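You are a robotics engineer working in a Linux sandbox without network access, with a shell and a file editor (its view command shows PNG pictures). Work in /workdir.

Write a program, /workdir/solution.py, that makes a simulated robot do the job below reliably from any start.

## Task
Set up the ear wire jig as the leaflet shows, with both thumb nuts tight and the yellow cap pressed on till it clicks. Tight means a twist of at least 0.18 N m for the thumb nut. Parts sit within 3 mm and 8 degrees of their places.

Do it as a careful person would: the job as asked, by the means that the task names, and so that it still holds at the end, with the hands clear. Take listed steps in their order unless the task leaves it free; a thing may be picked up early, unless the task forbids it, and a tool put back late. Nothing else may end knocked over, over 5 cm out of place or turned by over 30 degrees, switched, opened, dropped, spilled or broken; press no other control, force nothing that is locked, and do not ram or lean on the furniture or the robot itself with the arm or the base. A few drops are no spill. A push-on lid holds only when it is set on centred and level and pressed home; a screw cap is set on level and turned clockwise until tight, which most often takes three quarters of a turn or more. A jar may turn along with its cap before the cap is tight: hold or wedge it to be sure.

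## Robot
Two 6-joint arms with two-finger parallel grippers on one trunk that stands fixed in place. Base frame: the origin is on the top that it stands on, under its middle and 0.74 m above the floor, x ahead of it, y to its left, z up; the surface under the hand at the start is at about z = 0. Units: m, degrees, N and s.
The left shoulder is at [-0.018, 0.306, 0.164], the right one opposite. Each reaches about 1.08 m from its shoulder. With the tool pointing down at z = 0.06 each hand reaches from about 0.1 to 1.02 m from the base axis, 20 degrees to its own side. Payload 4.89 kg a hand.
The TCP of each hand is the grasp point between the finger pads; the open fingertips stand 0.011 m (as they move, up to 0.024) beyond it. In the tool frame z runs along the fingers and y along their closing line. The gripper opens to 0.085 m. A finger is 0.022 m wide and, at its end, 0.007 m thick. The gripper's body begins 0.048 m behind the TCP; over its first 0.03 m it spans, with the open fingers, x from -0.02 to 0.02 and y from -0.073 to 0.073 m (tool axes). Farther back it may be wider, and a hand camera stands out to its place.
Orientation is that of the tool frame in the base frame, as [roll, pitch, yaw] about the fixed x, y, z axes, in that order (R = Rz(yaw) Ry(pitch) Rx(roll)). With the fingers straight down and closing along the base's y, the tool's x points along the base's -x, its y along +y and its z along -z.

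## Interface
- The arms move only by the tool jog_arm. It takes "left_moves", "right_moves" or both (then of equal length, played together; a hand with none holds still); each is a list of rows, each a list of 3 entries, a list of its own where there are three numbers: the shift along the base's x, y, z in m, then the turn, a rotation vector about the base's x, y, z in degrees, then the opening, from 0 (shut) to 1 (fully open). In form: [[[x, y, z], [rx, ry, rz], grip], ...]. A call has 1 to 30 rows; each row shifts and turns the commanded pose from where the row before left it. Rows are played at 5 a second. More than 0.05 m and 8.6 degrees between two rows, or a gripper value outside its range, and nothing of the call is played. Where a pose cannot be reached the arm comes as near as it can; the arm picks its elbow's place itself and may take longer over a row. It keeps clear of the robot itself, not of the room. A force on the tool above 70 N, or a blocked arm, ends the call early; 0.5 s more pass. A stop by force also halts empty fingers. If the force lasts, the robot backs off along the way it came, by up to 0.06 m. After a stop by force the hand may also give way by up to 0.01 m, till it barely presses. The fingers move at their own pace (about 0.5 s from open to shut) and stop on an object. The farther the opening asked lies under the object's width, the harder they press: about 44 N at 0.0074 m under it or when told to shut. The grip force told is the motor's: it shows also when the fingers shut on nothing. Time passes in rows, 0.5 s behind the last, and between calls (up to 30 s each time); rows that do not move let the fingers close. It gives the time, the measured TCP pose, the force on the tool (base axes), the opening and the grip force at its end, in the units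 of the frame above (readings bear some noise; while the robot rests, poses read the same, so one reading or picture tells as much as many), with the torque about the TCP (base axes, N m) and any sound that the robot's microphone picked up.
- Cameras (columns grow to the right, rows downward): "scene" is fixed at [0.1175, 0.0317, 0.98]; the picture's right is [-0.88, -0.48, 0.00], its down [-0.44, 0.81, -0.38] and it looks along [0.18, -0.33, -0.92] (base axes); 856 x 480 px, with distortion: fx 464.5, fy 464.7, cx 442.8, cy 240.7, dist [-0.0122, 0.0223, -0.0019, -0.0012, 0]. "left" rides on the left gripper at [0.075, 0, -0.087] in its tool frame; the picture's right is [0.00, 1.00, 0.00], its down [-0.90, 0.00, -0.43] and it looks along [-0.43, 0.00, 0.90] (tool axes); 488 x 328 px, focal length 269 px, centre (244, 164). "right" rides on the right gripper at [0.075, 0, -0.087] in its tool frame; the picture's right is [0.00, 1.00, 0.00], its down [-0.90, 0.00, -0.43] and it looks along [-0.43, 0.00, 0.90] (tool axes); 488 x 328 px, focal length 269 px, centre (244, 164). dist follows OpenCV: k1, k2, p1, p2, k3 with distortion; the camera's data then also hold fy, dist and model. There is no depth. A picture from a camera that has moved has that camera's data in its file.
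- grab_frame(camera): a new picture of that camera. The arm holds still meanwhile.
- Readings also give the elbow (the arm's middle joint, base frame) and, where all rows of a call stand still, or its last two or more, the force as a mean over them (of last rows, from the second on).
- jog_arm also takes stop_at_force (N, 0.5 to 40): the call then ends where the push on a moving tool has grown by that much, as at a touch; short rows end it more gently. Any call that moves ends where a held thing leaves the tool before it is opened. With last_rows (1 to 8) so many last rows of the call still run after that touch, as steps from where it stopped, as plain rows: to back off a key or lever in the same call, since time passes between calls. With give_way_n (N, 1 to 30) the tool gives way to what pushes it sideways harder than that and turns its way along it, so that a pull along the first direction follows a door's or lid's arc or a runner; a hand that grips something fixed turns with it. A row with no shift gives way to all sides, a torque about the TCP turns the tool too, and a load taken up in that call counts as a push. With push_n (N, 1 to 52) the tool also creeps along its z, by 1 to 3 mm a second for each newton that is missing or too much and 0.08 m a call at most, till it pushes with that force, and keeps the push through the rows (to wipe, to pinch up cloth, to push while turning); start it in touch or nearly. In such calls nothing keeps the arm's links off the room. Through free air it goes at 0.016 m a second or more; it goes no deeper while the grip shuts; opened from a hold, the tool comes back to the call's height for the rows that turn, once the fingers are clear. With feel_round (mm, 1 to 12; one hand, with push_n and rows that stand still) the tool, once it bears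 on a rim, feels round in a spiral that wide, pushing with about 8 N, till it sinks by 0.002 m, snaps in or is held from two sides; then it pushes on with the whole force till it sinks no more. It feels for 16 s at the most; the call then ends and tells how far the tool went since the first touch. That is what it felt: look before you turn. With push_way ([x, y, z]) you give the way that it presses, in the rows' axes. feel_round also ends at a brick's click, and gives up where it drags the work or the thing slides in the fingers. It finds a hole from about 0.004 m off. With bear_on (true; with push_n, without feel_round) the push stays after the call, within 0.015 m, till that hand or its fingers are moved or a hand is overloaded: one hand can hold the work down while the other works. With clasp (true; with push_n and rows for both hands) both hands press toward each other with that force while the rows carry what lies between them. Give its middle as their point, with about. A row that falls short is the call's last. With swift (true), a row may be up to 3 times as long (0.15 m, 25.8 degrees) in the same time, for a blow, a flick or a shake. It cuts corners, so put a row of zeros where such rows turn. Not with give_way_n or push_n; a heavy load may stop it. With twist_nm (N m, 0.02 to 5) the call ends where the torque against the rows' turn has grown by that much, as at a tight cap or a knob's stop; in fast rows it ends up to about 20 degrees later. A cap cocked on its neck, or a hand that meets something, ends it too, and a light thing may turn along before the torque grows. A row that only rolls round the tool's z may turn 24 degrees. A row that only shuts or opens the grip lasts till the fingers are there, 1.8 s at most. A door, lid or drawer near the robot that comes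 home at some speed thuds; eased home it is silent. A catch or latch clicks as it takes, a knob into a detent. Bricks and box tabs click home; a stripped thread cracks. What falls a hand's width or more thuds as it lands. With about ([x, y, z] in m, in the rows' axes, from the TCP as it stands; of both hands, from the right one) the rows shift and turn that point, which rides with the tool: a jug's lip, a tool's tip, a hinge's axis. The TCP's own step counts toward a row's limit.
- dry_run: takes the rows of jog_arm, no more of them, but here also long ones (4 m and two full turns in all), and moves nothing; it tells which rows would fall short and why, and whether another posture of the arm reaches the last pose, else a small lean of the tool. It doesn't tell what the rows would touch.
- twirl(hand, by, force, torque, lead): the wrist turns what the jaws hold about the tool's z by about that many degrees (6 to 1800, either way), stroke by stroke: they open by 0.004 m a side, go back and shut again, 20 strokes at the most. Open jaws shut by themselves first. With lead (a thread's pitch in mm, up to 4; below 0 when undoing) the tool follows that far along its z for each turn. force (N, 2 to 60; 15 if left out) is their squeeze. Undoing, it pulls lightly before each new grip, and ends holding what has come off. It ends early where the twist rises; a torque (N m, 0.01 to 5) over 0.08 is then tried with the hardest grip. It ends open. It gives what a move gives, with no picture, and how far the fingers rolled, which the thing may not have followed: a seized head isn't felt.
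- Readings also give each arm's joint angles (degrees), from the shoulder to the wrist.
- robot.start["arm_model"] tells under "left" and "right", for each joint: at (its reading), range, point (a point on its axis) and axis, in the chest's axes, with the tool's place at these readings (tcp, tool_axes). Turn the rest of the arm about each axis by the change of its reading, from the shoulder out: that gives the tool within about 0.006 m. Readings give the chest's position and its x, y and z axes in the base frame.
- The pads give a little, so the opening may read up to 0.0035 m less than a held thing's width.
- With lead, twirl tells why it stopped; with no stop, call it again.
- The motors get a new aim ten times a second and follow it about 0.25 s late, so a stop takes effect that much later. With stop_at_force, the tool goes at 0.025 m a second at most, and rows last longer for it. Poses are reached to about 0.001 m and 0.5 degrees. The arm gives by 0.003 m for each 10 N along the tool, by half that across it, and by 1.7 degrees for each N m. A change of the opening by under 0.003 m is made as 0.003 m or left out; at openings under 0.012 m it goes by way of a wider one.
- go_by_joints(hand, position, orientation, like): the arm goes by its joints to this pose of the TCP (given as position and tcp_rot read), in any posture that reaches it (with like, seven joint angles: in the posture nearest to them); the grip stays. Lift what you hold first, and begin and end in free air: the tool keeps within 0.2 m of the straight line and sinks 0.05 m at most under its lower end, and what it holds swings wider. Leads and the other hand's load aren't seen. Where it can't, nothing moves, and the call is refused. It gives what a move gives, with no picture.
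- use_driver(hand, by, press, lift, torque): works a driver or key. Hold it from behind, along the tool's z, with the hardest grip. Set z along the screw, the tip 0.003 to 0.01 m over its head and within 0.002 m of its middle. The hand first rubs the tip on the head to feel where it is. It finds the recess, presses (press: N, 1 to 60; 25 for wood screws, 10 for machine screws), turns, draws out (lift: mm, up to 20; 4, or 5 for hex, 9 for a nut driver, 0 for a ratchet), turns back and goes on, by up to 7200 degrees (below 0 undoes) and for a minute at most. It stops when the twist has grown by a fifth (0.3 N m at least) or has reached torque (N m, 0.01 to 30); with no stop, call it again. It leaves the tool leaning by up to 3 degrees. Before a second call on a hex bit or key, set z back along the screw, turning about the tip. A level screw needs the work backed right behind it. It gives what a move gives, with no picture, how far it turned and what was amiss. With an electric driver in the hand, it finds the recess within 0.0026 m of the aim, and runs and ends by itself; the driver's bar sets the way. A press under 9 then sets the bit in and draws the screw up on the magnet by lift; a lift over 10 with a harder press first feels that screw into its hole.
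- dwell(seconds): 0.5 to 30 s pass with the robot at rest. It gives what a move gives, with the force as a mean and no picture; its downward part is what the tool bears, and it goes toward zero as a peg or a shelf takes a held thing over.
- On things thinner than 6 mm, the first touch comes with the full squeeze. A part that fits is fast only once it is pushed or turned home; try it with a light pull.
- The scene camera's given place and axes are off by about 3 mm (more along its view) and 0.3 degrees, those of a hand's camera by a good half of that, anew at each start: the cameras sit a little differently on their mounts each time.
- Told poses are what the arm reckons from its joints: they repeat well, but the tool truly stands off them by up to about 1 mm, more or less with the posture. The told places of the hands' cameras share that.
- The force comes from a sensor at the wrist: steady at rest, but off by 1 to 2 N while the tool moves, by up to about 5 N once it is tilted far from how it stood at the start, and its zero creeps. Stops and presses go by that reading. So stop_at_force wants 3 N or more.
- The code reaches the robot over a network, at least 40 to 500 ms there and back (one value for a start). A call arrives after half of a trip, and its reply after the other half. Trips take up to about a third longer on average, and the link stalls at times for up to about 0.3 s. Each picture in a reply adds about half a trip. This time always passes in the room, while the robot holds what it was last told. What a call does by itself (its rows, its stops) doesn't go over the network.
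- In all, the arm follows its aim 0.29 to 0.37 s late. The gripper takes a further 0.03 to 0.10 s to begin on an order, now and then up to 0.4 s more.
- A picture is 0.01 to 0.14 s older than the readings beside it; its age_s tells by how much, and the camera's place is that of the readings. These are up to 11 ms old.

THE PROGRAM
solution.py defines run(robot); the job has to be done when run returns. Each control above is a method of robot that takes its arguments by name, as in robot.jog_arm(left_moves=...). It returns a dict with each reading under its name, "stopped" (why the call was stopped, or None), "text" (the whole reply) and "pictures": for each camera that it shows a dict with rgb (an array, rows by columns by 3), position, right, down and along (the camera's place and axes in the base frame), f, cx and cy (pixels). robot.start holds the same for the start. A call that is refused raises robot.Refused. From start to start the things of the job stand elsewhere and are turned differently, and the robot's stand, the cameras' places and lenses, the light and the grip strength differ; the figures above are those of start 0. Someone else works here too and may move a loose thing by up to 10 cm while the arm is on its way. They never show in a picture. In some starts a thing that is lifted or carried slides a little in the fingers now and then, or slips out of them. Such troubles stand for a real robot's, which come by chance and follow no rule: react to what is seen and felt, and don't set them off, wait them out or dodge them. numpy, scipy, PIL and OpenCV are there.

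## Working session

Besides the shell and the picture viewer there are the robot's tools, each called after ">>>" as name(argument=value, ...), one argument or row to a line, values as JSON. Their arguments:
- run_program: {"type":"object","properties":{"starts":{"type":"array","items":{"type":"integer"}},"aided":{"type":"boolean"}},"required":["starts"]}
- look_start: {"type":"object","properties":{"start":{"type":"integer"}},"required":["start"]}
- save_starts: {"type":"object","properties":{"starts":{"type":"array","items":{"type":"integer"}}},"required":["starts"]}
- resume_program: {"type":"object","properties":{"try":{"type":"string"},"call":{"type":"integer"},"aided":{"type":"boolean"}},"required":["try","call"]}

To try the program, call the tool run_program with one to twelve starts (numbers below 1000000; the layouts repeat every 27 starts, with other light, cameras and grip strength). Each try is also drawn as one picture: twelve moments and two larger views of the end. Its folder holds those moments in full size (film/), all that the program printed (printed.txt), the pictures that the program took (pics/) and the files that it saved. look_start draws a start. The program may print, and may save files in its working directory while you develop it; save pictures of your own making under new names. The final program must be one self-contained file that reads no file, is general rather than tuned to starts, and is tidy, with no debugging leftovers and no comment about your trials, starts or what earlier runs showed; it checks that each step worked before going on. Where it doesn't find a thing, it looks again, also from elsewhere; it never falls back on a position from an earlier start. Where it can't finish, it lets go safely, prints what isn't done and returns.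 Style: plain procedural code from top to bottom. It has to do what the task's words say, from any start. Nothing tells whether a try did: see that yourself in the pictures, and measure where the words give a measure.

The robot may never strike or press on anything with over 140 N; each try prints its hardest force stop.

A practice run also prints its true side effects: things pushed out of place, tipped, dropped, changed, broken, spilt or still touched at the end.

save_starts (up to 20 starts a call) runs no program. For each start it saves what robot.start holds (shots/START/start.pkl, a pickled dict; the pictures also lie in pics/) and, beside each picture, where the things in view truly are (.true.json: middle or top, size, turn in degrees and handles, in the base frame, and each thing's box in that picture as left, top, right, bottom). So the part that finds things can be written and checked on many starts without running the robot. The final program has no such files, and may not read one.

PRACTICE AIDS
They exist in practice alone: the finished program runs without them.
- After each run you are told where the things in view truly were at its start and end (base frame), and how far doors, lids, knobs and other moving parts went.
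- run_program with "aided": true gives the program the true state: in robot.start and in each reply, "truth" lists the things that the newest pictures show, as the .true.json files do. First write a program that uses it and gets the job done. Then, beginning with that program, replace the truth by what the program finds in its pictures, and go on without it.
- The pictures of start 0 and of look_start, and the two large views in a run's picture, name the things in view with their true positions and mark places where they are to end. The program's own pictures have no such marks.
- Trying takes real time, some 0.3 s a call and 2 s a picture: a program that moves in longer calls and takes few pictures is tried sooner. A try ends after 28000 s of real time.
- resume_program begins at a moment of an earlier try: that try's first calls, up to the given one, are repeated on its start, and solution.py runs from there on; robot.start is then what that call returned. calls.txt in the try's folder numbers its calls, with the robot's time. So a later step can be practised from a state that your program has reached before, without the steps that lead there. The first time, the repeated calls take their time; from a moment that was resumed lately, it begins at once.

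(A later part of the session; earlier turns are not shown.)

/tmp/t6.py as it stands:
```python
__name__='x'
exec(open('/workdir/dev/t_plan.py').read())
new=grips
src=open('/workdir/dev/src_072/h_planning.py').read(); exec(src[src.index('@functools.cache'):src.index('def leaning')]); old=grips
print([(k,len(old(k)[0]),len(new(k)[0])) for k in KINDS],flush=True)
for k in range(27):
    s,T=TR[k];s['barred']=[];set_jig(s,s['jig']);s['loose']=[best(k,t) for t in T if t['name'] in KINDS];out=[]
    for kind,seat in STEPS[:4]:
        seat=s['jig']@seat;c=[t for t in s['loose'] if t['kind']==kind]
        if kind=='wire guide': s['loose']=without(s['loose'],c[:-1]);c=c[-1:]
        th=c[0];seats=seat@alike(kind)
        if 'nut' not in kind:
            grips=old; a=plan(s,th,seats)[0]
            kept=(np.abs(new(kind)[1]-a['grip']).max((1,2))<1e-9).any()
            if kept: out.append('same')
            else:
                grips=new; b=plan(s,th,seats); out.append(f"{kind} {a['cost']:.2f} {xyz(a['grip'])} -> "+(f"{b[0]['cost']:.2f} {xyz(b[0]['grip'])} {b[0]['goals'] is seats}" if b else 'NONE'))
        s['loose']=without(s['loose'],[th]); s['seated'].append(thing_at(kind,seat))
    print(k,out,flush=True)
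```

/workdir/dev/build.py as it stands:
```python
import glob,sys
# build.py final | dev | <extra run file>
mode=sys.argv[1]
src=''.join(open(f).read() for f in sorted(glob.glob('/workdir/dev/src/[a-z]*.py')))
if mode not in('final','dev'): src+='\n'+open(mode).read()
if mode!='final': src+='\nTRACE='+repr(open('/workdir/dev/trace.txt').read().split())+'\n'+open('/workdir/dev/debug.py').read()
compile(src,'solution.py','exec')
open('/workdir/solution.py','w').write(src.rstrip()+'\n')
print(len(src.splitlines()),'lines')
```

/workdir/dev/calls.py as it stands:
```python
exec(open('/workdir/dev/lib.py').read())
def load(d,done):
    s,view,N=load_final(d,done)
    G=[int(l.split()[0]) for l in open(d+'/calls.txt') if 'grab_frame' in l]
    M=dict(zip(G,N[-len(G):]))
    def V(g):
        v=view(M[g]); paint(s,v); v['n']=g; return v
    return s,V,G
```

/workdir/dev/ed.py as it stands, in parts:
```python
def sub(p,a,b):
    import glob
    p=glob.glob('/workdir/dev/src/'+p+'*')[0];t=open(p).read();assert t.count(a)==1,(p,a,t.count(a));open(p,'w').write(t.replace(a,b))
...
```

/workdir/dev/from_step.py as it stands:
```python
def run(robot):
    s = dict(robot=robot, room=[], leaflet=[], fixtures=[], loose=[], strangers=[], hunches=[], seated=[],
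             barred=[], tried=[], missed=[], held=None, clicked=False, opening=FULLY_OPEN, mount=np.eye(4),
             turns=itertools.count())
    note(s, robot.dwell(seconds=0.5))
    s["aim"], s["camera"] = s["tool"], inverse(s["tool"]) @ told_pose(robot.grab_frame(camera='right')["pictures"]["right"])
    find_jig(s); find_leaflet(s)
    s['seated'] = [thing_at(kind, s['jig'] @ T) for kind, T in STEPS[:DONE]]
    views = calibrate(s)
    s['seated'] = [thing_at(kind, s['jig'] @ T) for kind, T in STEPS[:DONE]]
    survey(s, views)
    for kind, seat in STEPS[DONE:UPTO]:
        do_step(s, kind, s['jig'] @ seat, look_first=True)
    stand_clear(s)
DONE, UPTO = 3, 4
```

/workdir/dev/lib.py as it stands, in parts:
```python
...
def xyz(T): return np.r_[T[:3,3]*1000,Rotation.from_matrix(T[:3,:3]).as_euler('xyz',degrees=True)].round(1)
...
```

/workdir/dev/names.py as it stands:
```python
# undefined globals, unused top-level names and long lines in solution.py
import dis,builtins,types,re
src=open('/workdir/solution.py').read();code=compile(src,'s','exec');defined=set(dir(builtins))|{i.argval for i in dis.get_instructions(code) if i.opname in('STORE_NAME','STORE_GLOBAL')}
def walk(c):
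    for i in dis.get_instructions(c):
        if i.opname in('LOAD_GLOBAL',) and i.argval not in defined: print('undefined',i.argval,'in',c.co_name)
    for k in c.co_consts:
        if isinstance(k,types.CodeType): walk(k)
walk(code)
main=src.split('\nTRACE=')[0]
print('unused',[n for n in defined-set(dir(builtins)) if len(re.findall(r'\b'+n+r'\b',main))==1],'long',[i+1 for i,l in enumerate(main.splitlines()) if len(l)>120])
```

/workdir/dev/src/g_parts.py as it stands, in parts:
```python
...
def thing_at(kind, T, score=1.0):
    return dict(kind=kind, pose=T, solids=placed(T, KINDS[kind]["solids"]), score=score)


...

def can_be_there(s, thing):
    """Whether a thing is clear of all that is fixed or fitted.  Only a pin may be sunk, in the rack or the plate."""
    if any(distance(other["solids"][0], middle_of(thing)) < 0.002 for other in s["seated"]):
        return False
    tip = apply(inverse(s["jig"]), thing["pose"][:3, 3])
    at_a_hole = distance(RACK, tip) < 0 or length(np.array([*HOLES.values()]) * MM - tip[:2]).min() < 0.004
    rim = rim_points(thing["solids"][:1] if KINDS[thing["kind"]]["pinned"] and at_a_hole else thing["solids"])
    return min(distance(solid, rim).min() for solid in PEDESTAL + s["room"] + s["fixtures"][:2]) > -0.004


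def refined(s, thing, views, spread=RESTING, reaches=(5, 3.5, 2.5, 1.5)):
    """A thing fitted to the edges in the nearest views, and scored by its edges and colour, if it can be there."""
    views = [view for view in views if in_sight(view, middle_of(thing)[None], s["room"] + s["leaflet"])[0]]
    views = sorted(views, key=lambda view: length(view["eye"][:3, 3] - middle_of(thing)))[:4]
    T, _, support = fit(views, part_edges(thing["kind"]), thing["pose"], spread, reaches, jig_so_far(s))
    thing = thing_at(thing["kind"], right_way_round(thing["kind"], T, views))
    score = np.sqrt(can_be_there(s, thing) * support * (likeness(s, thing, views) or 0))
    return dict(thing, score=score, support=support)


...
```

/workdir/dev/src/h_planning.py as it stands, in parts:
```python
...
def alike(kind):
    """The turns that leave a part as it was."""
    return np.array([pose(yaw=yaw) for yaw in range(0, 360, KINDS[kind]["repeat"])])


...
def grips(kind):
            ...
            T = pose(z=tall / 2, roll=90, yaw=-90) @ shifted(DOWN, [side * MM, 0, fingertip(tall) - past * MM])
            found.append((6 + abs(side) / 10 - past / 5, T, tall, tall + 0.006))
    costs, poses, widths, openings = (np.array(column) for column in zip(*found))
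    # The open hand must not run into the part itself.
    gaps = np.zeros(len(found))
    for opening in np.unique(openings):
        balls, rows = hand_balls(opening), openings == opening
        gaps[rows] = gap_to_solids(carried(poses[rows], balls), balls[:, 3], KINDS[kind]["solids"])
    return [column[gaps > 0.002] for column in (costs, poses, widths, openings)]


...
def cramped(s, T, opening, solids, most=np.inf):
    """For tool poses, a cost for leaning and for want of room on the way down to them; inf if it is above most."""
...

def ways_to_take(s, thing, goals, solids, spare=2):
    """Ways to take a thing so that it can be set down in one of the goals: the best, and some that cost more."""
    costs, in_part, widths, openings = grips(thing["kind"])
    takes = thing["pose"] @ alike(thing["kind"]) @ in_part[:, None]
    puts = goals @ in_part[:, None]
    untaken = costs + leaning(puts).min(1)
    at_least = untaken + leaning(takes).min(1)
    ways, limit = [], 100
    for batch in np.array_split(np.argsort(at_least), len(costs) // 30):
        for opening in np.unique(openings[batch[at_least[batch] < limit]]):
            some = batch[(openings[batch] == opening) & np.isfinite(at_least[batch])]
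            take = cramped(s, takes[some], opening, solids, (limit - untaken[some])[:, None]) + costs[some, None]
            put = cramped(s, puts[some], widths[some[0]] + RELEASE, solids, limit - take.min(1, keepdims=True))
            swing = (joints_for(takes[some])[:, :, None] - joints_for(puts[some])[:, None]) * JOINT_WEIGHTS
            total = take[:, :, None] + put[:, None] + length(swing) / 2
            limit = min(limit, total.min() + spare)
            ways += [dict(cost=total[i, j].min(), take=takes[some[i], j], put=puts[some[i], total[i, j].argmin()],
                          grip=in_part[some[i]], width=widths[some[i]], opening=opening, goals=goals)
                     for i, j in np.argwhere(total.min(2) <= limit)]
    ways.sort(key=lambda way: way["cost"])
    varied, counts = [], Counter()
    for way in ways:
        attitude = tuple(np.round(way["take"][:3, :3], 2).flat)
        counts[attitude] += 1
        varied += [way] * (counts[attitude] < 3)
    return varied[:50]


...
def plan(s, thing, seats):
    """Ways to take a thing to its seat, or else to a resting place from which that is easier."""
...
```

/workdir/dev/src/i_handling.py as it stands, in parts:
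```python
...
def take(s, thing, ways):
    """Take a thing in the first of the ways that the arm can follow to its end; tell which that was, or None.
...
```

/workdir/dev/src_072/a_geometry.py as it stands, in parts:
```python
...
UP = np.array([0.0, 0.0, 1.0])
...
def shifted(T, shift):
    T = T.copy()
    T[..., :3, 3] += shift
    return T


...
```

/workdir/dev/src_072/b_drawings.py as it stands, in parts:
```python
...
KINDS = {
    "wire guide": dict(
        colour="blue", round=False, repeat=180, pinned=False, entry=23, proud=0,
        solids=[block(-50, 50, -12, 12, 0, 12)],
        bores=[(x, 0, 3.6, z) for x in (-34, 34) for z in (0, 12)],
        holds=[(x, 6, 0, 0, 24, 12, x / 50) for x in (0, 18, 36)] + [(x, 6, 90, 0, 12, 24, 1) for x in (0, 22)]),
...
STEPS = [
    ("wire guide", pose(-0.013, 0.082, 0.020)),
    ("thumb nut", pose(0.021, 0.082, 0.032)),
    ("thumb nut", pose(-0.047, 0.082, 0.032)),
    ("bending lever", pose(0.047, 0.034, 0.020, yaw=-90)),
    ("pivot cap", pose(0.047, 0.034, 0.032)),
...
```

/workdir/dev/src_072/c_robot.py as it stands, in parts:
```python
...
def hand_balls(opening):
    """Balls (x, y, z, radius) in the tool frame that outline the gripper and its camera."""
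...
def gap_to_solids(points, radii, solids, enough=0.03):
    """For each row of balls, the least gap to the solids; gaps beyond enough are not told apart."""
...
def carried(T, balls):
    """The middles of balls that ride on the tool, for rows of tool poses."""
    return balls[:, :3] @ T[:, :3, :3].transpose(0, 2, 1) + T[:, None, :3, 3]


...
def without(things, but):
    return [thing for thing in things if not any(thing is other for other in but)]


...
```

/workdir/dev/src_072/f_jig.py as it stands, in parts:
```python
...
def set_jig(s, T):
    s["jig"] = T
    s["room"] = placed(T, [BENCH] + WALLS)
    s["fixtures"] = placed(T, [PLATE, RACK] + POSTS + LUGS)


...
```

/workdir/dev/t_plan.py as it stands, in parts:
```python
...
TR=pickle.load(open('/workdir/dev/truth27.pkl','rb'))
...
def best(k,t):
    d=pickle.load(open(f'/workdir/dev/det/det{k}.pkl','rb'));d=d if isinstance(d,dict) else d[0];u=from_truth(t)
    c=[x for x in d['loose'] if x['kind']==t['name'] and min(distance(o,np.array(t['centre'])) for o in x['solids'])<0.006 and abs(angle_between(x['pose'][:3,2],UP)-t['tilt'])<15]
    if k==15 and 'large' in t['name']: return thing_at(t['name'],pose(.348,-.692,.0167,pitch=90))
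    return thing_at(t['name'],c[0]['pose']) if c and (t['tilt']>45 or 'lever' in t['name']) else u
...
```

```bash
cd /workdir && sed -i 's/column\[gaps > 0.002\]/column[gaps > 0.0015]/' dev/src/h_planning.py && sed -i 's/for k in range(27):/for k in (2,3,13,18,23,24):/' /tmp/t6.py && python /tmp/t6.py; ls runs/073_start339; grep -v "dry_run" runs/073_start339/log.txt | cut -c1-210 | tail -75
```

```text
[('wire guide', 11232, 9632), ('thumb nut', 713, 713), ('bending lever', 15056, 8891), ('pivot cap', 921, 921), ('nylon roller', 1153, 1153), ('small former', 1393, 1393), ('large former', 1393, 1393), ('stop peg', 1393, 1393)]
2 ['same', 'bending lever 6.07 [  45.    -3.7   37.2 -180.   -20.    90. ] -> 6.62 [  45.   -10.7   37.2 -180.   -20.    90. ] True']
3 ['same', 'bending lever 3.88 [ 45.   -0.   34.9 180.    0.  -90. ] -> 3.91 [ 60.  -0.  30. 180.   0.  -0.] True']
13 ['same', 'bending lever 6.59 [  45.     6.7   37.2 -180.   -30.   -90. ] -> 7.14 [  45.     2.7   40.5 -180.   -30.   -90. ] True']
18 ['same', 'bending lever 3.79 [ 45.    0.   34.9 180.    0.   90. ] -> 3.86 [ 60.    0.   27.5 180.    0.  180. ] True']
23 ['same', 'bending lever 3.79 [ 45.   -0.   34.9 180.    0.  -90. ] -> 4.10 [ 45.   -0.   38.2 180.    0.  -90. ] True']
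24 ['same', 'bending lever 3.87 [ 45.   -0.   34.9 180.    0.  -90. ] -> 4.06 [ 45.   -0.   27.5 180.    0.   -0. ] True']
calls.txt
film
film.png
log.txt
pics
printed.txt
solution.py
views.pkl
[75 1012s cpu42]    jog_arm 25  [0.4168, -0.3638, 0.0865] [178.9, -9.9, -177.5] F [1.1, 0.1, 1.0] M [-0.01, 0.15, 0.02] w 0.0155 0.2  ["right joints allow a turn about the tool's z of: [190.0, -160.0]"]
[77 1013s cpu42]    jog_arm 2  [0.412, -0.3632, 0.0623] [178.9, -9.9, -177.6] F [1.6, 0.4, 0.2] M [-0.07, 0.24, 0.01] w 0.0155 0.1  ["right joints allow a turn about the tool's z of: [190.0, -160.0]"]
[78 1016s cpu42]    jog_arm 9 {'stop_at_force': 5} [0.4124, -0.3632, 0.0314] [178.9, -9.9, -177.6] F [2.4, 1.0, 1.2] M [-0.16, 0.3, 0.03] w 0.0155 0.1  ["right joints allow a turn about the tool's z of: [190.0,
[78 1016s cpu42] feel_down [[412.5, -363.5, 32.1, 178.8, -9.8, -177.5], 0, 5]  -> -0.0007
[79 1017s cpu42]    jog_arm 1  [0.4124, -0.3631, 0.0314] [178.9, -9.9, -177.6] F [2.4, 1.5, 1.3] M [-0.18, 0.31, 0.04] w 0.0059 21.0  ["right joints allow a turn about the tool's z of: [190.0, -160.0]"]
[79 1017s cpu42] way_out [{'kind': 'bending lever', 'pose': [380.7, -319.3, 11.4, -89.8, 1.2, -87.7], 'score': 0.6778, 'support': 0.572}, [412.5, -363.5, 32.1, 178.8, -9.8, -177.5], 0.006]  -> [0.0, 0.0, 0.0]
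[80 1019s cpu42]    jog_arm 7 {'stop_at_force': 30} [0.4122, -0.3633, 0.0611] [178.8, -9.9, -177.6] F [0.6, 1.2, -0.9] M [-0.14, 0.08, 0.02] w 0.0056 20.9  ["right joints allow a turn about the tool's z of: [19
[81 1020s cpu42]    jog_arm 2  [0.4167, -0.3632, 0.0858] [178.8, -9.9, -177.6] F [1.1, 0.7, -0.8] M [-0.06, 0.13, 0.05] w 0.0059 21.2  ["right joints allow a turn about the tool's z of: [190.0, -160.0]"]
[81 1020s cpu42] take [{'kind': 'bending lever', 'pose': [380.9, -319.3, 11.4, -89.8, 1.2, -87.8], 'score': 0.7339, 'support': 0.6752}, 'list25']  -> {'cost': 6.58, 'take': [412.6, -363.6, 32.1, 178.8, -9.8, -1
[83 1026s cpu42]    jog_arm 22  [0.2786, -0.1378, 0.0973] [-179.6, 34.9, -59.7] F [0.8, -2.3, 1.2] M [0.1, 0.04, -0.07] w 0.0056 21.2  ["right joints allow a turn about the tool's z of: [290.0, -50.0]"]
[84 1027s cpu42]    jog_arm 2  [0.2706, -0.1256, 0.0768] [-179.6, 35.0, -59.8] F [0.9, -2.3, 1.6] M [0.09, 0.03, -0.06] w 0.0059 20.8  ["right joints allow a turn about the tool's z of: [290.0, -50.0]"]
[85 1030s cpu42]    jog_arm 19 {'stop_at_force': 4} [0.2716, -0.1249, 0.0452] [179.9, 34.8, -60.1] F [1.1, -2.4, 1.6] M [0.13, 0.03, -0.12] w 0.0059 20.6 stopped in row 12 (right hand): the force on the tool ch
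[85 1030s cpu42] feel_down [[271.7, -125.3, 47.3, -180.0, 35.0, -60.0], 0.02, 4]  -> -0.0021
[86 1031s cpu42]    jog_arm 1  [0.2715, -0.1248, 0.0452] [179.9, 34.8, -60.1] F [0.6, -2.5, 1.8] M [0.12, 0.03, -0.12] w 0.0121 0.0  ["right joints allow a turn about the tool's z of: [290.0, -50.0]"]
[87 1032s cpu42]    jog_arm 4  [0.2762, -0.133, 0.0574] [179.9, 34.8, -60.1] F [1.3, -1.6, 1.6] M [0.02, 0.13, -0.01] w 0.0121 0.1  ["right joints allow a turn about the tool's z of: [290.0, -50.0]"]
[89 1034s cpu42]    jog_arm 6  [0.2825, -0.1451, 0.1084] [179.9, 34.8, -60.1] F [0.8, -0.7, 1.1] M [-0.03, 0.07, -0.04] w 0.0121 0.0  ["right joints allow a turn about the tool's z of: [290.0, -50.0]"]
[89 1034s cpu42] put_down ['arr(24, 4, 4)']  -> None
[91 1038s cpu42]    jog_arm 12  [0.3175, -0.1452, 0.1564] [-166.4, 5.7, -1.5] F [0.8, -0.7, 0.4] M [0.05, 0.13, 0.0] w 0.0121 0.1  ["right joints allow a turn about the tool's z of: [330.0, -10.0]"]
[94 1044s cpu42]    jog_arm 24  [0.3028, -0.1491, 0.1563] [166.5, 5.6, -148.4] F [1.1, -0.5, 0.4] M [0.01, 0.19, 0.0] w 0.0121 0.0  ["right joints allow a turn about the tool's z of: [190.0, -150.0]"]
[97 1054s cpu49]    jog_arm 13  [0.2774, -0.0972, 0.159] [180.0, 9.1, 149.9] F [2.0, 1.3, -0.2] M [-0.18, 0.31, -0.01] w 0.0121 0.0  ["right joints allow a turn about the tool's z of: [100.0, -240.0]"]
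[100 1058s cpu49]    jog_arm 16  [0.3141, -0.0872, 0.1586] [-179.9, 9.0, 59.9] F [1.5, 0.6, -0.1] M [-0.1, 0.23, 0.02] w 0.0121 0.0  ["right joints allow a turn about the tool's z of: [10.0, -330.0]"]
[103 1071s cpu60]    jog_arm 4  [0.298, -0.0681, 0.1514] [180.0, 9.0, 60.0] F [1.7, 0.8, 0.7] M [-0.09, 0.23, 0.0] w 0.0121 0.0  ["right joints allow a turn about the tool's z of: [10.0, -330.0]"]
[106 1076s cpu60]    jog_arm 16  [0.2633, -0.077, 0.1516] [179.8, 9.3, 150.0] F [0.9, 1.1, 0.8] M [-0.16, 0.18, -0.01] w 0.0121 0.1  ["right joints allow a turn about the tool's z of: [100.0, -250.0]"]
[107 1076s cpu64] find ['bending lever']  -> {'kind': 'bending lever', 'pose': [243.6, -154.5, -0.5, -0.0, 0.1, 56.7], 'score': 0.7622, 'support': 0.6847}
[110 1085s cpu65]    jog_arm 16  [0.2769, -0.1042, 0.0823] [-180.0, 0.1, -123.5] F [1.4, 0.8, 0.9] M [-0.12, 0.24, 0.02] w 0.022 0.0  ["right joints allow a turn about the tool's z of: [190.0, -150.0]"]
[112 1086s cpu65]    jog_arm 2  [0.2757, -0.1049, 0.0571] [-180.0, 0.0, -123.5] F [1.4, 0.5, 0.6] M [-0.07, 0.23, 0.0] w 0.022 0.0  ["right joints allow a turn about the tool's z of: [190.0, -150.0]"]
[113 1089s cpu65]    jog_arm 9 {'stop_at_force': 5} [0.2758, -0.1048, 0.0266] [-180.0, 0.1, -123.5] F [1.2, 0.0, 1.3] M [-0.02, 0.2, 0.02] w 0.022 0.0  ["right joints allow a turn about the tool's z of: [190.0,
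[113 1089s cpu65] feel_down [[276.1, -104.8, 27.0, -180.0, -0.1, -123.6], 0, 5]  -> -0.0004
[114 1090s cpu65]    jog_arm 1  [0.2758, -0.1048, 0.0265] [-180.0, 0.1, -123.5] F [1.3, 0.2, 1.2] M [-0.04, 0.2, 0.01] w 0.0019 0.1  ["right joints allow a turn about the tool's z of: [190.0, -150.0]"]
[115 1091s cpu65]    jog_arm 1  [0.2758, -0.1048, 0.0265] [-180.0, 0.1, -123.5] F [1.3, 0.2, 1.0] M [-0.03, 0.2, 0.02] w 0.022 0.2  ["right joints allow a turn about the tool's z of: [190.0, -150.0]"]
[115 1091s cpu65] !! take Trouble('the fingers did not close on the bending lever')
[116 1094s cpu65]    dwell 0 {'seconds': 2} [0.2758, -0.1048, 0.0265] [-180.0, 0.1, -123.5] F [1.3, 0.1, 1.2] M [-0.02, 0.2, 0.02] w 0.022 0.1  
[118 1096s cpu65]    jog_arm 6  [0.2755, -0.1052, 0.082] [-180.0, 0.1, -123.5] F [1.0, 0.3, 0.7] M [-0.06, 0.16, -0.01] w 0.022 0.0  ["right joints allow a turn about the tool's z of: [190.0, -150.0]"]
[118 1096s cpu65] recover []  -> None
[120 1099s cpu65]    jog_arm 12  [0.3051, -0.3087, 0.1299] [-138.1, -34.0, -139.5] F [1.7, 3.1, -1.1] M [-0.36, 0.1, -0.12] w 0.022 0.1  ["right joints allow a turn about the tool's z of: [180.0, -160.0]"]
[123 1103s cpu65]    jog_arm 15  [0.3494, -0.3092, 0.1294] [138.2, -33.6, -40.5] F [1.4, 2.9, 0.1] M [-0.22, 0.1, -0.01] w 0.022 0.0  ["right joints allow a turn about the tool's z of: [260.0, -80.0]"]
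[124 1103s cpu65] as_seated ['bending lever', [327.2, -345.7, 19.9, 0.0, 0.0, -90.0], ['view121', 'view124']]  -> {'kind': 'bending lever', 'pose': [327.4, -345.4, 24.9, -0.1, 0.1, -90.5], 'score': 0.0, 'suppor
[126 1106s cpu65]    jog_arm 9  [0.4197, -0.379, 0.1431] [138.4, -14.5, -77.5] F [1.8, 1.2, 0.1] M [-0.12, 0.19, 0.02] w 0.022 0.2  ["right joints allow a turn about the tool's z of: [260.0, -80.0]"]
[129 1109s cpu66]    jog_arm 9  [0.3974, -0.469, 0.1565] [145.9, 2.9, -114.9] F [2.0, -0.1, 1.9] M [-0.1, 0.14, 0.01] w 0.022 0.0  ["right joints allow a turn about the tool's z of: [270.0, -70.0]"]
[130 1109s cpu66] as_seated ['bending lever', [327.2, -345.7, 19.9, 0.0, 0.0, -90.0], ['view121', 'view124', 'view127', 'view130']]  -> {'kind': 'bending lever', 'pose': [327.3, -344.7, 25.5, -0.3, 0.0, -89.9],
[132 1114s cpu66]    jog_arm 17  [0.3521, -0.1622, 0.1139] [161.6, -42.3, 159.6] F [1.0, -1.7, 1.7] M [-0.01, 0.0, -0.11] w 0.022 0.1  ["right joints allow a turn about the tool's z of: [150.0, -190.0]"]
[135 1117s cpu66]    jog_arm 11  [0.3619, -0.0953, 0.1308] [-150.6, -16.7, 110.7] F [1.5, -0.1, 2.1] M [-0.03, 0.05, 0.0] w 0.022 0.0  ["right joints allow a turn about the tool's z of: [90.0, -250.0]"]
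[138 1125s cpu71]    jog_arm 10  [0.2887, -0.0526, 0.1487] [-166.3, 5.8, 148.5] F [1.4, 0.2, -0.2] M [-0.01, 0.2, -0.02] w 0.022 0.0  ["right joints allow a turn about the tool's z of: [90.0, -250.0]"]
[141 1130s cpu71]    jog_arm 16  [0.2485, -0.0865, 0.1488] [-166.2, 5.4, -121.7] F [1.4, 0.4, 0.6] M [-0.08, 0.24, 0.02] w 0.022 0.1  ["right joints allow a turn about the tool's z of: [180.0, -160.0]"]
[144 1142s cpu81]    jog_arm 6  [0.1738, -0.1268, 0.1508] [-166.6, 5.8, -121.6] F [1.3, 0.4, 0.2] M [-0.06, 0.22, 0.01] w 0.022 0.0  ["right joints allow a turn about the tool's z of: [180.0, -170.0]"]
[147 1147s cpu81]    jog_arm 20  [0.1988, -0.1066, 0.1533] [179.9, 9.0, 119.9] F [1.1, 0.8, 0.3] M [-0.1, 0.17, 0.0] w 0.022 0.1  ["right joints allow a turn about the tool's z of: [60.0, -280.0]"]
[148 1147s cpu84] find ['bending lever']  -> {'kind': 'bending lever', 'pose': [174.6, -197.2, -0.1, -0.0, 0.0, 60.7], 'score': 0.7928, 'support': 0.7318}
[151 1156s cpu86]    jog_arm 21  [0.2042, -0.145, 0.082] [180.0, 0.2, -119.2] F [1.2, 0.6, 0.8] M [-0.08, 0.19, 0.02] w 0.022 0.1  ["right joints allow a turn about the tool's z of: [200.0, -150.0]"]
[153 1158s cpu86]    jog_arm 2  [0.2034, -0.1457, 0.0578] [180.0, 0.1, -119.7] F [0.7, 0.8, 1.3] M [-0.16, 0.13, 0.03] w 0.022 0.0  ["right joints allow a turn about the tool's z of: [190.0, -150.0]"]
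[154 1160s cpu86]    jog_arm 9 {'stop_at_force': 5} [0.2036, -0.1459, 0.0276] [180.0, 0.2, -119.7] F [1.7, 0.8, 0.9] M [-0.14, 0.26, 0.02] w 0.022 0.1  ["right joints allow a turn about the tool's z of: [190.0,
[154 1160s cpu86] feel_down [[203.7, -145.5, 27.4, -180.0, -0.0, -119.7], 0, 5]  -> 0.0002
[155 1161s cpu86]    jog_arm 1  [0.2036, -0.1459, 0.0276] [180.0, 0.2, -119.7] F [1.8, 1.1, 0.5] M [-0.09, 0.23, 0.01] w 0.0121 21.6  ["right joints allow a turn about the tool's z of: [190.0, -150.0]"]
[155 1161s cpu86] way_out [{'kind': 'bending lever', 'pose': [174.0, -197.6, -0.1, -0.0, 0.0, 60.3], 'score': 0.6701, 'support': 0.5879}, [203.7, -145.5, 27.4, -180.0, -0.0, -119.7], 0.012]  -> [0.0, 0.0, 0.0]
[156 1164s cpu86]    jog_arm 7 {'stop_at_force': 30} [0.2036, -0.1459, 0.0574] [180.0, 0.1, -119.7] F [1.0, -0.1, -0.2] M [-0.03, 0.19, 0.0] w 0.0121 21.3  ["right joints allow a turn about the tool's z of: [19
[157 1165s cpu86]    jog_arm 2  [0.2037, -0.1456, 0.0822] [180.0, 0.1, -119.7] F [2.2, 0.4, -0.2] M [-0.08, 0.34, 0.0] w 0.0121 20.9  ["right joints allow a turn about the tool's z of: [190.0, -150.0]"]
[157 1165s cpu86] take [{'kind': 'bending lever', 'pose': [174.6, -197.2, -0.1, -0.0, 0.0, 60.7], 'score': 0.7928, 'support': 0.7318}, [{'cost': 3.4401, 'take': [204.0, -144.9, 27.4, -180.0, -0.0, -119.3], 'put
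[159 1171s cpu86]    jog_arm 25  [0.3272, -0.405, 0.1025] [179.8, 0.0, 90.1] F [1.3, 0.5, -0.8] M [-0.07, 0.22, 0.03] w 0.0121 21.1  ["right joints allow a turn about the tool's z of: [110.0, -230.0]"]
[161 1173s cpu86]    jog_arm 8 {'stop_at_force': 6} [0.3279, -0.4057, 0.0771] [179.8, 0.0, 90.2] F [0.7, 0.0, -0.2] M [0.02, 0.13, 0.02] w 0.0121 21.0  ["right joints allow a turn about the tool's z of: [110.0,
[161 1173s cpu86] feel_down [[327.6, -405.5, 77.4, -180.0, -0.1, 90.0], 0, 6]  -> -0.0003
[163 1175s cpu86]    jog_arm 3 {'stop_at_force': 6} [0.3278, -0.4058, 0.0707] [-179.8, -0.4, 90.2] F [1.1, 0.3, -0.3] M [-0.02, 0.2, -0.01] w 0.0121 21.5  ["right joints allow a turn about the tool's z of: [110
[163 1175s cpu86] feel_down [[327.4, -405.4, 71.3, 180.0, -0.2, 90.0], 0, 6]  -> -0.0006
[165 1177s cpu86]    jog_arm 2 {'stop_at_force': 6} [0.3278, -0.4058, 0.0704] [-179.9, -0.4, 90.2] F [1.0, 0.4, -0.2] M [-0.05, 0.18, 0.0] w 0.0121 21.3  ["right joints allow a turn about the tool's z of: [110.
[165 1177s cpu86] feel_down [[327.5, -405.6, 70.5, 180.0, -0.2, 90.0], 0, 6]  -> -0.0001
[166 1179s cpu86]    jog_arm 9 {'stop_at_force': 7} [0.3276, -0.4054, 0.0475] [-179.9, 0.0, 90.2] F [1.1, 0.8, 1.3] M [-0.08, 0.2, 0.05] w 0.0121 20.7 stopped in row 9 (right hand): the force on the tool change
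[166 1179s cpu86] feel_down [[327.5, -405.6, 47.5, 180.0, -0.2, 90.0], 0.006, 7]  -> 0.0
[166 1179s cpu86] insert ['arr(1, 4, 4)']  -> None
[167 1180s cpu86]    jog_arm 1  [0.3276, -0.4054, 0.0474] [-179.9, 0.0, 90.2] F [1.1, 1.0, 1.5] M [-0.17, 0.18, 0.04] w 0.0183 0.0  ["right joints allow a turn about the tool's z of: [110.0, -230.0]"]
[169 1182s cpu86]    jog_arm 6  [0.3278, -0.4059, 0.1026] [-179.9, 0.0, 90.2] F [0.9, -0.1, 0.7] M [0.01, 0.14, 0.01] w 0.0183 0.1  ["right joints allow a turn about the tool's z of: [110.0, -230.0]"]
[171 1185s cpu87]    jog_arm 9  [0.2969, -0.3705, 0.1704] [-179.9, 20.6, 119.6] F [1.8, 1.7, -0.2] M [-0.23, 0.27, -0.06] w 0.0183 0.1  ["right joints allow a turn about the tool's z of: [120.0, -230.0]"]
[174 1188s cpu87]    jog_arm 12  [0.3573, -0.37, 0.1701] [179.9, 20.9, 59.9] F [1.5, 1.3, 0.9] M [-0.14, 0.21, 0.0] w 0.0183 0.2  ["right joints allow a turn about the tool's z of: [50.0, -290.0]"]
[175 1188s cpu87] as_seated ['bending lever', [327.2, -345.7, 19.9, 0.0, 0.0, -90.0], ['view172', 'view175']]  -> {'kind': 'bending lever', 'pose': [327.7, -345.9, 19.9, 0.9, 0.1, -89.8], 'score': 0.7816, 'supp
[175 1188s cpu87] do_step ['bending lever', [327.2, -345.7, 19.9, 0.0, 0.0, -90.0]] {'look_first': True} -> None
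[176 1191s cpu87]    dwell 0 {'seconds': 2} [0.3572, -0.37, 0.1701] [179.9, 20.9, 59.9] F [1.7, 1.3, 0.7] M [-0.14, 0.22, -0.01] w 0.0183 0.1  
[176 1191s cpu87] recover []  -> None
[178 1196s cpu87]    jog_arm 21  [0.2999, -0.2504, 0.3997] [-179.8, 0.0, -180.0] F [1.8, 0.4, 0.9] M [-0.07, 0.28, 0.01] w 0.0183 0.0  ["right joints allow a turn about the tool's z of: [160.0, -180.0]"]
```

```bash
cd /workdir && cp dev/src_072/h_planning.py dev/src/h_planning.py && python - <<'E'
exec(open('dev/ed.py').read())
sub('h_','''def ways_to_take(s, thing, goals, solids, spare=2):''','''def runs_into(thing, T, opening):
    """For tool poses, whether the open hand meets the thing itself before it is down to them."""
    balls = hand_balls(opening)
    points = carried(shifted(T, 0.003 * UP).reshape(-1, 4, 4), balls)
    return gap_to_solids(points, balls[:, 3], thing["solids"]).reshape(T.shape[:-2]) < 0.001


def ways_to_take(s, thing, goals, solids, spare=2):''')
sub('h_','''            put = cramped(s, puts[some]''','''            take[runs_into(thing, takes[some], opening)] = np.inf
            put = cramped(s, puts[some]''')
E
cat > /tmp/t6.py <<'E'
__name__='x'
exec(open('/workdir/dev/t_plan.py').read())
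s,t=pickle.load(open('/tmp/lever339.pkl','rb')); seats=s['jig']@STEPS[3][1]@alike('bending lever')
if len(sys.argv)>1:
  for w in plan(s,t,seats)[:5]: print(round(w['cost'],2),xyz(w['take']),xyz(w['grip']),w['width'])
new=runs_into; old=lambda th,T,o: np.zeros(T.shape[:-2],bool)
for k in (map(int,sys.argv[1:]) if sys.argv[1:] else range(27)):
    s,T=TR[k];s['barred']=[];set_jig(s,s['jig']);s['loose']=[best(k,t) for t in T if t['name'] in KINDS];out=[]
    for kind,seat in STEPS:
        seat=s['jig']@seat;c=[t for t in s['loose'] if t['kind']==kind]
        if kind in('wire guide','small former'): s['loose']=without(s['loose'],c[:-1]);c=c[-1:]
        th=c[0];seats=seat@alike(kind)
        if 'lever' in kind or not sys.argv[1:]:
            runs_into=old; a=plan(s,th,seats)
            if not a: out.append('none before '+kind)
            elif new(th,a[0]['take'],a[0]['opening']):
                a=a[0]; runs_into=new; b=plan(s,th,seats); out.append(f"{kind} {a['cost']:.2f} {xyz(a['grip'])} -> "+(f"{b[0]['cost']:.2f} {xyz(b[0]['grip'])} {b[0]['goals'] is seats}" if b else 'NONE'))
        s['loose']=without(s['loose'],[th]); s['seated'].append(thing_at(kind,seat))
    print(k,out,flush=True)
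E
python /tmp/t6.py 2 3 13 18 23 24 &
cat > /tmp/t7.py <<'E'
exec(open('/workdir/dev/calls.py').read())
s,V,G=load('/workdir/runs/072_start330',11)
s['seated'].pop(9)
vs=[V(g) for g in (1000,1003)]
src=open('/workdir/dev/src_072/g_parts.py').read(); new=can_be_there; exec(src[src.index('def can_be_there'):src.index('def refined')]); old=can_be_there
for can_be_there in (old,new):
    t=refined(s,thing_at('stop peg',shifted(s['seated'][8]['pose'],[.0005,0,.001])),vs); print(t['score'])
E
python /tmp/t7.py; wait; awk '$1>440 && $1<=506 && $0 !~ /dry_run/' runs/072_start330/calls.txt | awk '{printf "%s:%s:%s ", $1,int($2),substr($4,1,2)}' | fold -w 220
```

```text
0.8946892363763284
0.0
6.28 [ 411.  -363.2   32.5  179.    -8.5 -177.7] [ 45.  -21.5  28.9 180.   80.  -90. ] 0.006
6.31 [ 388.8 -381.1   31.6  178.5   -1.    92.2] [  62.   -21.5    6.    90.     0.  -180. ] 0.012
6.33 [ 389.8 -407.    31.2  178.5   -1.    92.2] [  88.   -21.5    6.    90.     0.  -180. ] 0.012
6.38 [ 388.8 -381.1   31.6 -178.5    1.   -87.8] [ 62.  -21.5   6.  -90.    0.    0. ] 0.012
6.4 [ 389.8 -407.    31.2 -178.5    1.   -87.8] [ 88.  -21.5   6.  -90.    0.    0. ] 0.012
2 []
3 []
13 []
18 []
23 []
24 []
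441:957:jo 442:957:gr 444:960:jo 445:960:gr 447:966:jo 448:966:gr 450:971:jo 451:971:gr 454:985:jo 455:985:gr 456:987:jo 457:989:jo 458:990:jo 459:992:jo 460:993:jo 462:996:jo 463:996:gr 464:998:jo 465:998:gr 466:1000:jo
 467:1000:gr 468:1002:jo 469:1004:jo 470:1005:jo 472:1007:jo 474:1011:jo 475:1011:gr 477:1014:jo 478:1014:gr 480:1017:jo 481:1018:gr 483:1022:jo 484:1022:gr 487:1028:jo 488:1028:gr 489:1030:jo 490:1032:jo 491:1033:jo 492
:1035:jo 493:1036:jo 495:1039:jo 496:1042:dw 498:1046:jo 499:1046:gr 501:1051:jo 502:1051:gr 504:1061:jo 505:1061:gr 
```

```bash
cd /workdir && (nice -n 19 python /tmp/t6.py > /tmp/t6.out 2>&1 &) ; sed -i 's/^DONE, UPTO = .*/DONE, UPTO = 9, 11/; s/^    stand_clear(s)/    if UPTO == 11: check_all(s); press_cap_again(s); print("set up")\n    stand_clear(s)/' dev/from_step.py && python dev/build.py dev/from_step.py
```

```text
2107 lines
```

>>> resume_program(
  try="072_start330",
  call=496,
)

```text
start 330: the program ran to its end; ended at 2820 s after 644 calls; force stops 0; side effects: none; picture: runs/074_start330/film.png
truly, at the start (base frame, m): large former middle [0.463, -0.476, 0.017], turned 22.0 degrees; small former middle [0.486, -0.416, 0.017], turned -22.0 degrees; stop peg middle [0.42, -0.416, 0.017], turned 157.0 degrees; stop peg middle [0.307, -0.621, 0.017], turned 164.0 degrees; wire guide middle [0.35, 0.023, 0.006], turned -90.0 degrees; bending lever middle [0.452, -0.28, 0.013], turned 116.0 degrees; nylon roller middle [0.267, -0.057, 0.007], turned -100.0 degrees; thumb nut middle [0.116, -0.001, 0.008], turned 60.0 degrees; thumb nut middle [0.194, 0.087, 0.008], turned -1.0 degrees; pivot cap middle [0.472, -0.082, 0.008], turned 19.0 degrees; ladybird eye middle [0.491, 0.106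, 0.007], turned 90.0 degrees; leaflet middle [0.621, -0.276, 0.133], turned -89.0 degrees; ladybird head middle [0.427, 0.125, 0.006], turned -90.0 degrees; ladybird eye middle [0.491, 0.156, 0.007], turned 90.0 degrees; right wing case middle [0.312, 0.137, 0.006], turned -90.0 degrees; ladybird spot middle [0.491, 0.208, 0.007], turned 90.0 degrees
truly, at the end (base frame, m): large former middle [0.305, -0.314, 0.023], turned -23.0 degrees; small former middle [0.339, -0.28, 0.023], turned -7.0 degrees; stop peg middle [0.339, -0.348, 0.023], turned 142.0 degrees; stop peg middle [0.305, -0.348, 0.023], turned -153.0 degrees; stop peg middle [0.304, -0.246, 0.023], turned -104.0 degrees; wire guide middle [0.317, -0.198, 0.026], turned -90.0 degrees; bending lever middle [0.378, -0.322, 0.033], turned -89.0 degrees; nylon roller middle [0.377, -0.29, 0.039], turned -145.0 degrees; thumb nut middle [0.351, -0.198, 0.039], turned 7.0 degrees; thumb nut middle [0.283, -0.198, 0.039], turned -60.0 degrees; pivot cap middle [0.377, -0.246, 0.04], turned 3.0 degrees; leaflet middle [0.63, 0.43, 0.133], turned -90.0 degrees; leaf plaque middle [0.373, 0.43, 0.018], turned -90.0 degrees; ladybird feeler middle [0.456, 0.602, 0.005], turned 0.0 degrees; ladybird feeler middle [0.366, 0.602, 0.005], turned 0.0 degrees; leaflet middle [0.621, -0.276, 0.133], turned -89.0 degrees
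set up
```

```bash
cd /workdir; python dev/build.py final; python dev/names.py; grep -v "\[\]" /tmp/t6.out; wc -l /tmp/t6.out; grep -v "dry_run\|jog_arm\|feel_down\|dwell\|way_out" runs/074_start330/log.txt | cut -c1-230 | tail -45
```

```text
2028 lines
unused ['run'] long []
1 ['none before stop peg']
27 /tmp/t6.out
[47 1099s cpu21] survey [['view11', 'view14', 'view17', 'view20', 'view23']]  -> None
[53 1122s cpu21] as_seated ['stop peg', [338.6, -347.7, 6.0, 0.0, 0.0, 0.3], ['view50', 'view53']]  -> {'kind': 'stop peg', 'pose': [338.9, -347.7, 6.6, -0.3, 0.2, 0.3], 'score': 0.9323, 'support': 0.9154, 'height': 0.0006, 'aside
[53 1122s cpu21] do_step ['stop peg', [338.6, -347.7, 6.0, 0.0, 0.0, 0.3]] {'look_first': True} -> None
[59 1128s cpu22] as_seated ['stop peg', [304.6, -347.9, 6.0, 0.0, 0.0, 0.3], ['view56', 'view59']]  -> {'kind': 'stop peg', 'pose': [304.3, -347.7, 56.5, 179.8, -0.2, 0.3], 'score': 0.1459, 'support': 0.1318, 'height': 0.0206, 'as
[66 1141s cpu22] as_seated ['stop peg', [304.6, -347.9, 6.0, 0.0, 0.0, 0.3], ['view56', 'view59', 'view62', 'view66']]  -> {'kind': 'stop peg', 'pose': [305.3, -348.4, 56.0, -179.5, 1.2, 0.3], 'score': 0.1664, 'support': 0.1822, '
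[66 1141s cpu24] hems_in [{'kind': 'stop peg', 'pose': [304.6, -347.9, 6.0, 0.0, 0.0, 0.3], 'score': 1.0}, {'kind': 'nylon roller', 'pose': [322.8, -404.0, 9.9, -178.0, 90.0, -87.0], 'score': 0.5012, 'support': 0.4595}]  -> False
[192 1452s cpu183] survey []  -> None
[279 1736s cpu353] find ['stop peg']  -> {'kind': 'stop peg', 'pose': [356.0, -435.0, 6.5, 1.7, 90.0, 41.7], 'score': 0.6587, 'support': 0.6875}
[279 1736s cpu371] take [{'kind': 'stop peg', 'pose': [356.0, -435.0, 6.5, 1.7, 90.0, 41.7], 'score': 0.6587, 'support': 0.6875}, []]  -> None
[291 1788s cpu400] clear_away [{'kind': 'nylon roller', 'pose': [377.7, -443.5, 10.0, 179.6, 90.0, 87.2], 'score': 0.4482, 'support': 0.3667}]  -> None
[384 2062s cpu568] survey []  -> None
[476 2363s cpu763] survey []  -> None
[536 2564s cpu910] find ['stop peg']  -> {'kind': 'stop peg', 'pose': [357.8, -434.3, 6.2, 172.3, 90.0, -146.8], 'score': 0.6522, 'support': 0.5317}
[536 2564s cpu929] take [{'kind': 'stop peg', 'pose': [357.8, -434.3, 6.2, 172.3, 90.0, -146.8], 'score': 0.6522, 'support': 0.5317}, []]  -> None
[536 2564s cpu931] take [{'kind': 'stop peg', 'pose': [357.8, -434.3, 6.2, 172.3, 90.0, -146.8], 'score': 0.6522, 'support': 0.5317}, []]  -> None
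[536 2564s cpu933] take [{'kind': 'stop peg', 'pose': [357.8, -434.3, 6.2, 172.3, 90.0, -146.8], 'score': 0.6522, 'support': 0.5317}, []]  -> None
[543 2608s cpu933] shove [{'kind': 'stop peg', 'pose': [357.8, -434.3, 6.2, 172.3, 90.0, -146.8], 'score': 0.6522, 'support': 0.5317}]  -> True
[567 2673s cpu988] find ['stop peg']  -> {'kind': 'stop peg', 'pose': [389.4, -460.7, 6.4, -0.8, 90.0, 43.8], 'score': 0.7593, 'support': 0.7345}
[577 2721s cpu1004] take [{'kind': 'stop peg', 'pose': [389.4, -460.7, 6.4, -0.8, 90.0, 43.8], 'score': 0.7593, 'support': 0.7345}, [{'cost': 8.9784, 'take': [414.2, -436.4, 28.7, 180.0, 30.0, 44.5], 'put': [430.5, -98.6, 34.8, 18
[585 2735s cpu1004] put_down ['arr(12, 4, 4)']  -> None
[591 2743s cpu1007] find ['stop peg']  -> {'kind': 'stop peg', 'pose': [419.2, -80.4, 0.1, -0.0, 0.0, -60.0], 'score': 0.8639, 'support': 0.8452}
[600 2762s cpu1010] take [{'kind': 'stop peg', 'pose': [419.2, -80.4, 0.1, -0.0, 0.0, -60.0], 'score': 0.8639, 'support': 0.8452}, 'list50']  -> {'cost': 3.3802, 'take': [419.1, -80.5, 43.6, 180.0, 10.0, -150.0], 'put': [304.6, -3
[609 2775s cpu1010] insert ['arr(24, 4, 4)']  -> None
[618 2784s cpu1011] as_seated ['stop peg', [304.6, -347.9, 6.0, 0.0, 0.0, 0.3], ['view615', 'view618']]  -> {'kind': 'stop peg', 'pose': [304.9, -348.1, 6.5, 0.3, 0.3, 0.3], 'score': 0.8536, 'support': 0.8268, 'height': 0.0005, 'a
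[618 2784s cpu1011] do_step ['stop peg', [304.6, -347.9, 6.0, 0.0, 0.0, 0.3]] {'look_first': True} -> None
[624 2791s cpu1011] as_seated ['wire guide', [316.9, -197.8, 20.0, 0.0, 0.0, 0.3], ['view621', 'view624']]  -> {'kind': 'wire guide', 'pose': [316.9, -198.4, 20.0, -1.2, -0.1, 0.2], 'score': 0.862, 'support': 0.8295, 'height': 0.0
[624 2791s cpu1011] as_seated ['thumb nut', [350.9, -197.7, 32.0, 0.0, 0.0, 0.3], ['view621', 'view624']]  -> {'kind': 'thumb nut', 'pose': [350.6, -197.8, 31.9, -0.0, 0.4, 0.3], 'score': 0.761, 'support': 0.7857, 'height': -0.000
[624 2791s cpu1011] as_seated ['thumb nut', [282.9, -198.0, 32.0, 0.0, 0.0, 0.3], ['view621', 'view624']]  -> {'kind': 'thumb nut', 'pose': [283.0, -198.1, 31.5, -0.3, -0.3, 0.3], 'score': 0.7806, 'support': 0.7895, 'height': -0.0
[624 2791s cpu1011] as_seated ['bending lever', [377.1, -245.5, 20.0, 0.0, 0.0, -89.7], ['view621', 'view624']]  -> {'kind': 'bending lever', 'pose': [377.2, -245.2, 21.4, 1.5, 0.8, -89.1], 'score': 0.7728, 'support': 0.7123, 'hei
[624 2791s cpu1012] as_seated ['pivot cap', [377.1, -245.5, 32.0, 0.0, 0.0, 0.3], ['view621', 'view624']]  -> {'kind': 'pivot cap', 'pose': [377.1, -245.5, 31.0, 0.2, -0.4, 0.3], 'score': 0.832, 'support': 0.7665, 'height': -0.001
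[624 2791s cpu1012] as_seated ['nylon roller', [377.3, -290.5, 32.0, 0.0, 0.0, 0.3], ['view621', 'view624']]  -> {'kind': 'nylon roller', 'pose': [377.5, -290.1, 31.6, -0.4, 0.1, 0.3], 'score': 0.931, 'support': 0.9787, 'height': 
[624 2791s cpu1012] as_seated ['small former', [338.3, -279.7, 6.0, 0.0, 0.0, 0.3], ['view621', 'view624']]  -> {'kind': 'small former', 'pose': [338.5, -280.0, 6.1, -0.1, 0.3, 0.3], 'score': 0.8724, 'support': 0.8783, 'height': 0
[624 2791s cpu1012] as_seated ['large former', [304.5, -313.9, 6.0, 0.0, 0.0, 0.3], ['view621', 'view624']]  -> {'kind': 'large former', 'pose': [304.5, -313.7, 7.1, -1.2, 0.2, 0.3], 'score': 0.8635, 'support': 0.9225, 'height': 0
[624 2791s cpu1012] as_seated ['stop peg', [304.1, -245.9, 6.0, 0.0, 0.0, 0.3], ['view621', 'view624']]  -> {'kind': 'stop peg', 'pose': [304.2, -246.2, 6.8, 0.3, 0.5, 0.3], 'score': 0.8712, 'support': 0.845, 'height': 0.0008, 'as
[624 2791s cpu1012] as_seated ['stop peg', [338.6, -347.7, 6.0, 0.0, 0.0, 0.3], ['view621', 'view624']]  -> {'kind': 'stop peg', 'pose': [338.6, -347.8, 6.0, -0.2, 0.4, 0.3], 'score': 0.9114, 'support': 0.9077, 'height': 0.0, 'asi
[624 2791s cpu1012] as_seated ['stop peg', [304.6, -347.9, 6.0, 0.0, 0.0, 0.3], ['view621', 'view624']]  -> {'kind': 'stop peg', 'pose': [304.8, -347.8, 7.0, -0.5, 0.6, 0.3], 'score': 0.8732, 'support': 0.9231, 'height': 0.001, 'a
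[624 2791s cpu1012] check_all []  -> None
[641 2812s cpu1012] press [{'kind': 'pivot cap', 'pose': [377.1, -245.5, 32.0, 0.0, 0.0, 0.3], 'score': 1.0}, 45]  -> None
[642 2814s cpu1012] recover []  -> None
```

```bash
cd /workdir && cp solution.py dev/solution_075.py && tail -20 solution.py && grep -c "TRACE\|pickle\|open(" solution.py
```

```text
            withdraw(s)


def run(robot):
    s = dict(robot=robot, room=[], leaflet=[], fixtures=[], loose=[], strangers=[], hunches=[], seated=[],
             barred=[], tried=[], missed=[], held=None, clicked=False, opening=FULLY_OPEN, mount=np.eye(4),
             turns=itertools.count())
    note(s, robot.start)
    s["aim"], s["camera"] = s["tool"], inverse(s["tool"]) @ told_pose(robot.start["pictures"]["right"])
    try:
        get_bearings(s)
        for kind, seat in STEPS:
            do_step(s, kind, s["jig"] @ seat)
        check_all(s)
        press_cap_again(s)
        print("The jig is set up.")
    except (Trouble, robot.Refused) as why:
        missing = Counter(kind for kind, _ in STEPS) - Counter(thing["kind"] for thing in s["seated"])
        print(f"Stopped, as {why}.  Not fitted: {', '.join(missing.elements()) or 'none, but not all is checked'}.")
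    stand_clear(s)
0
```

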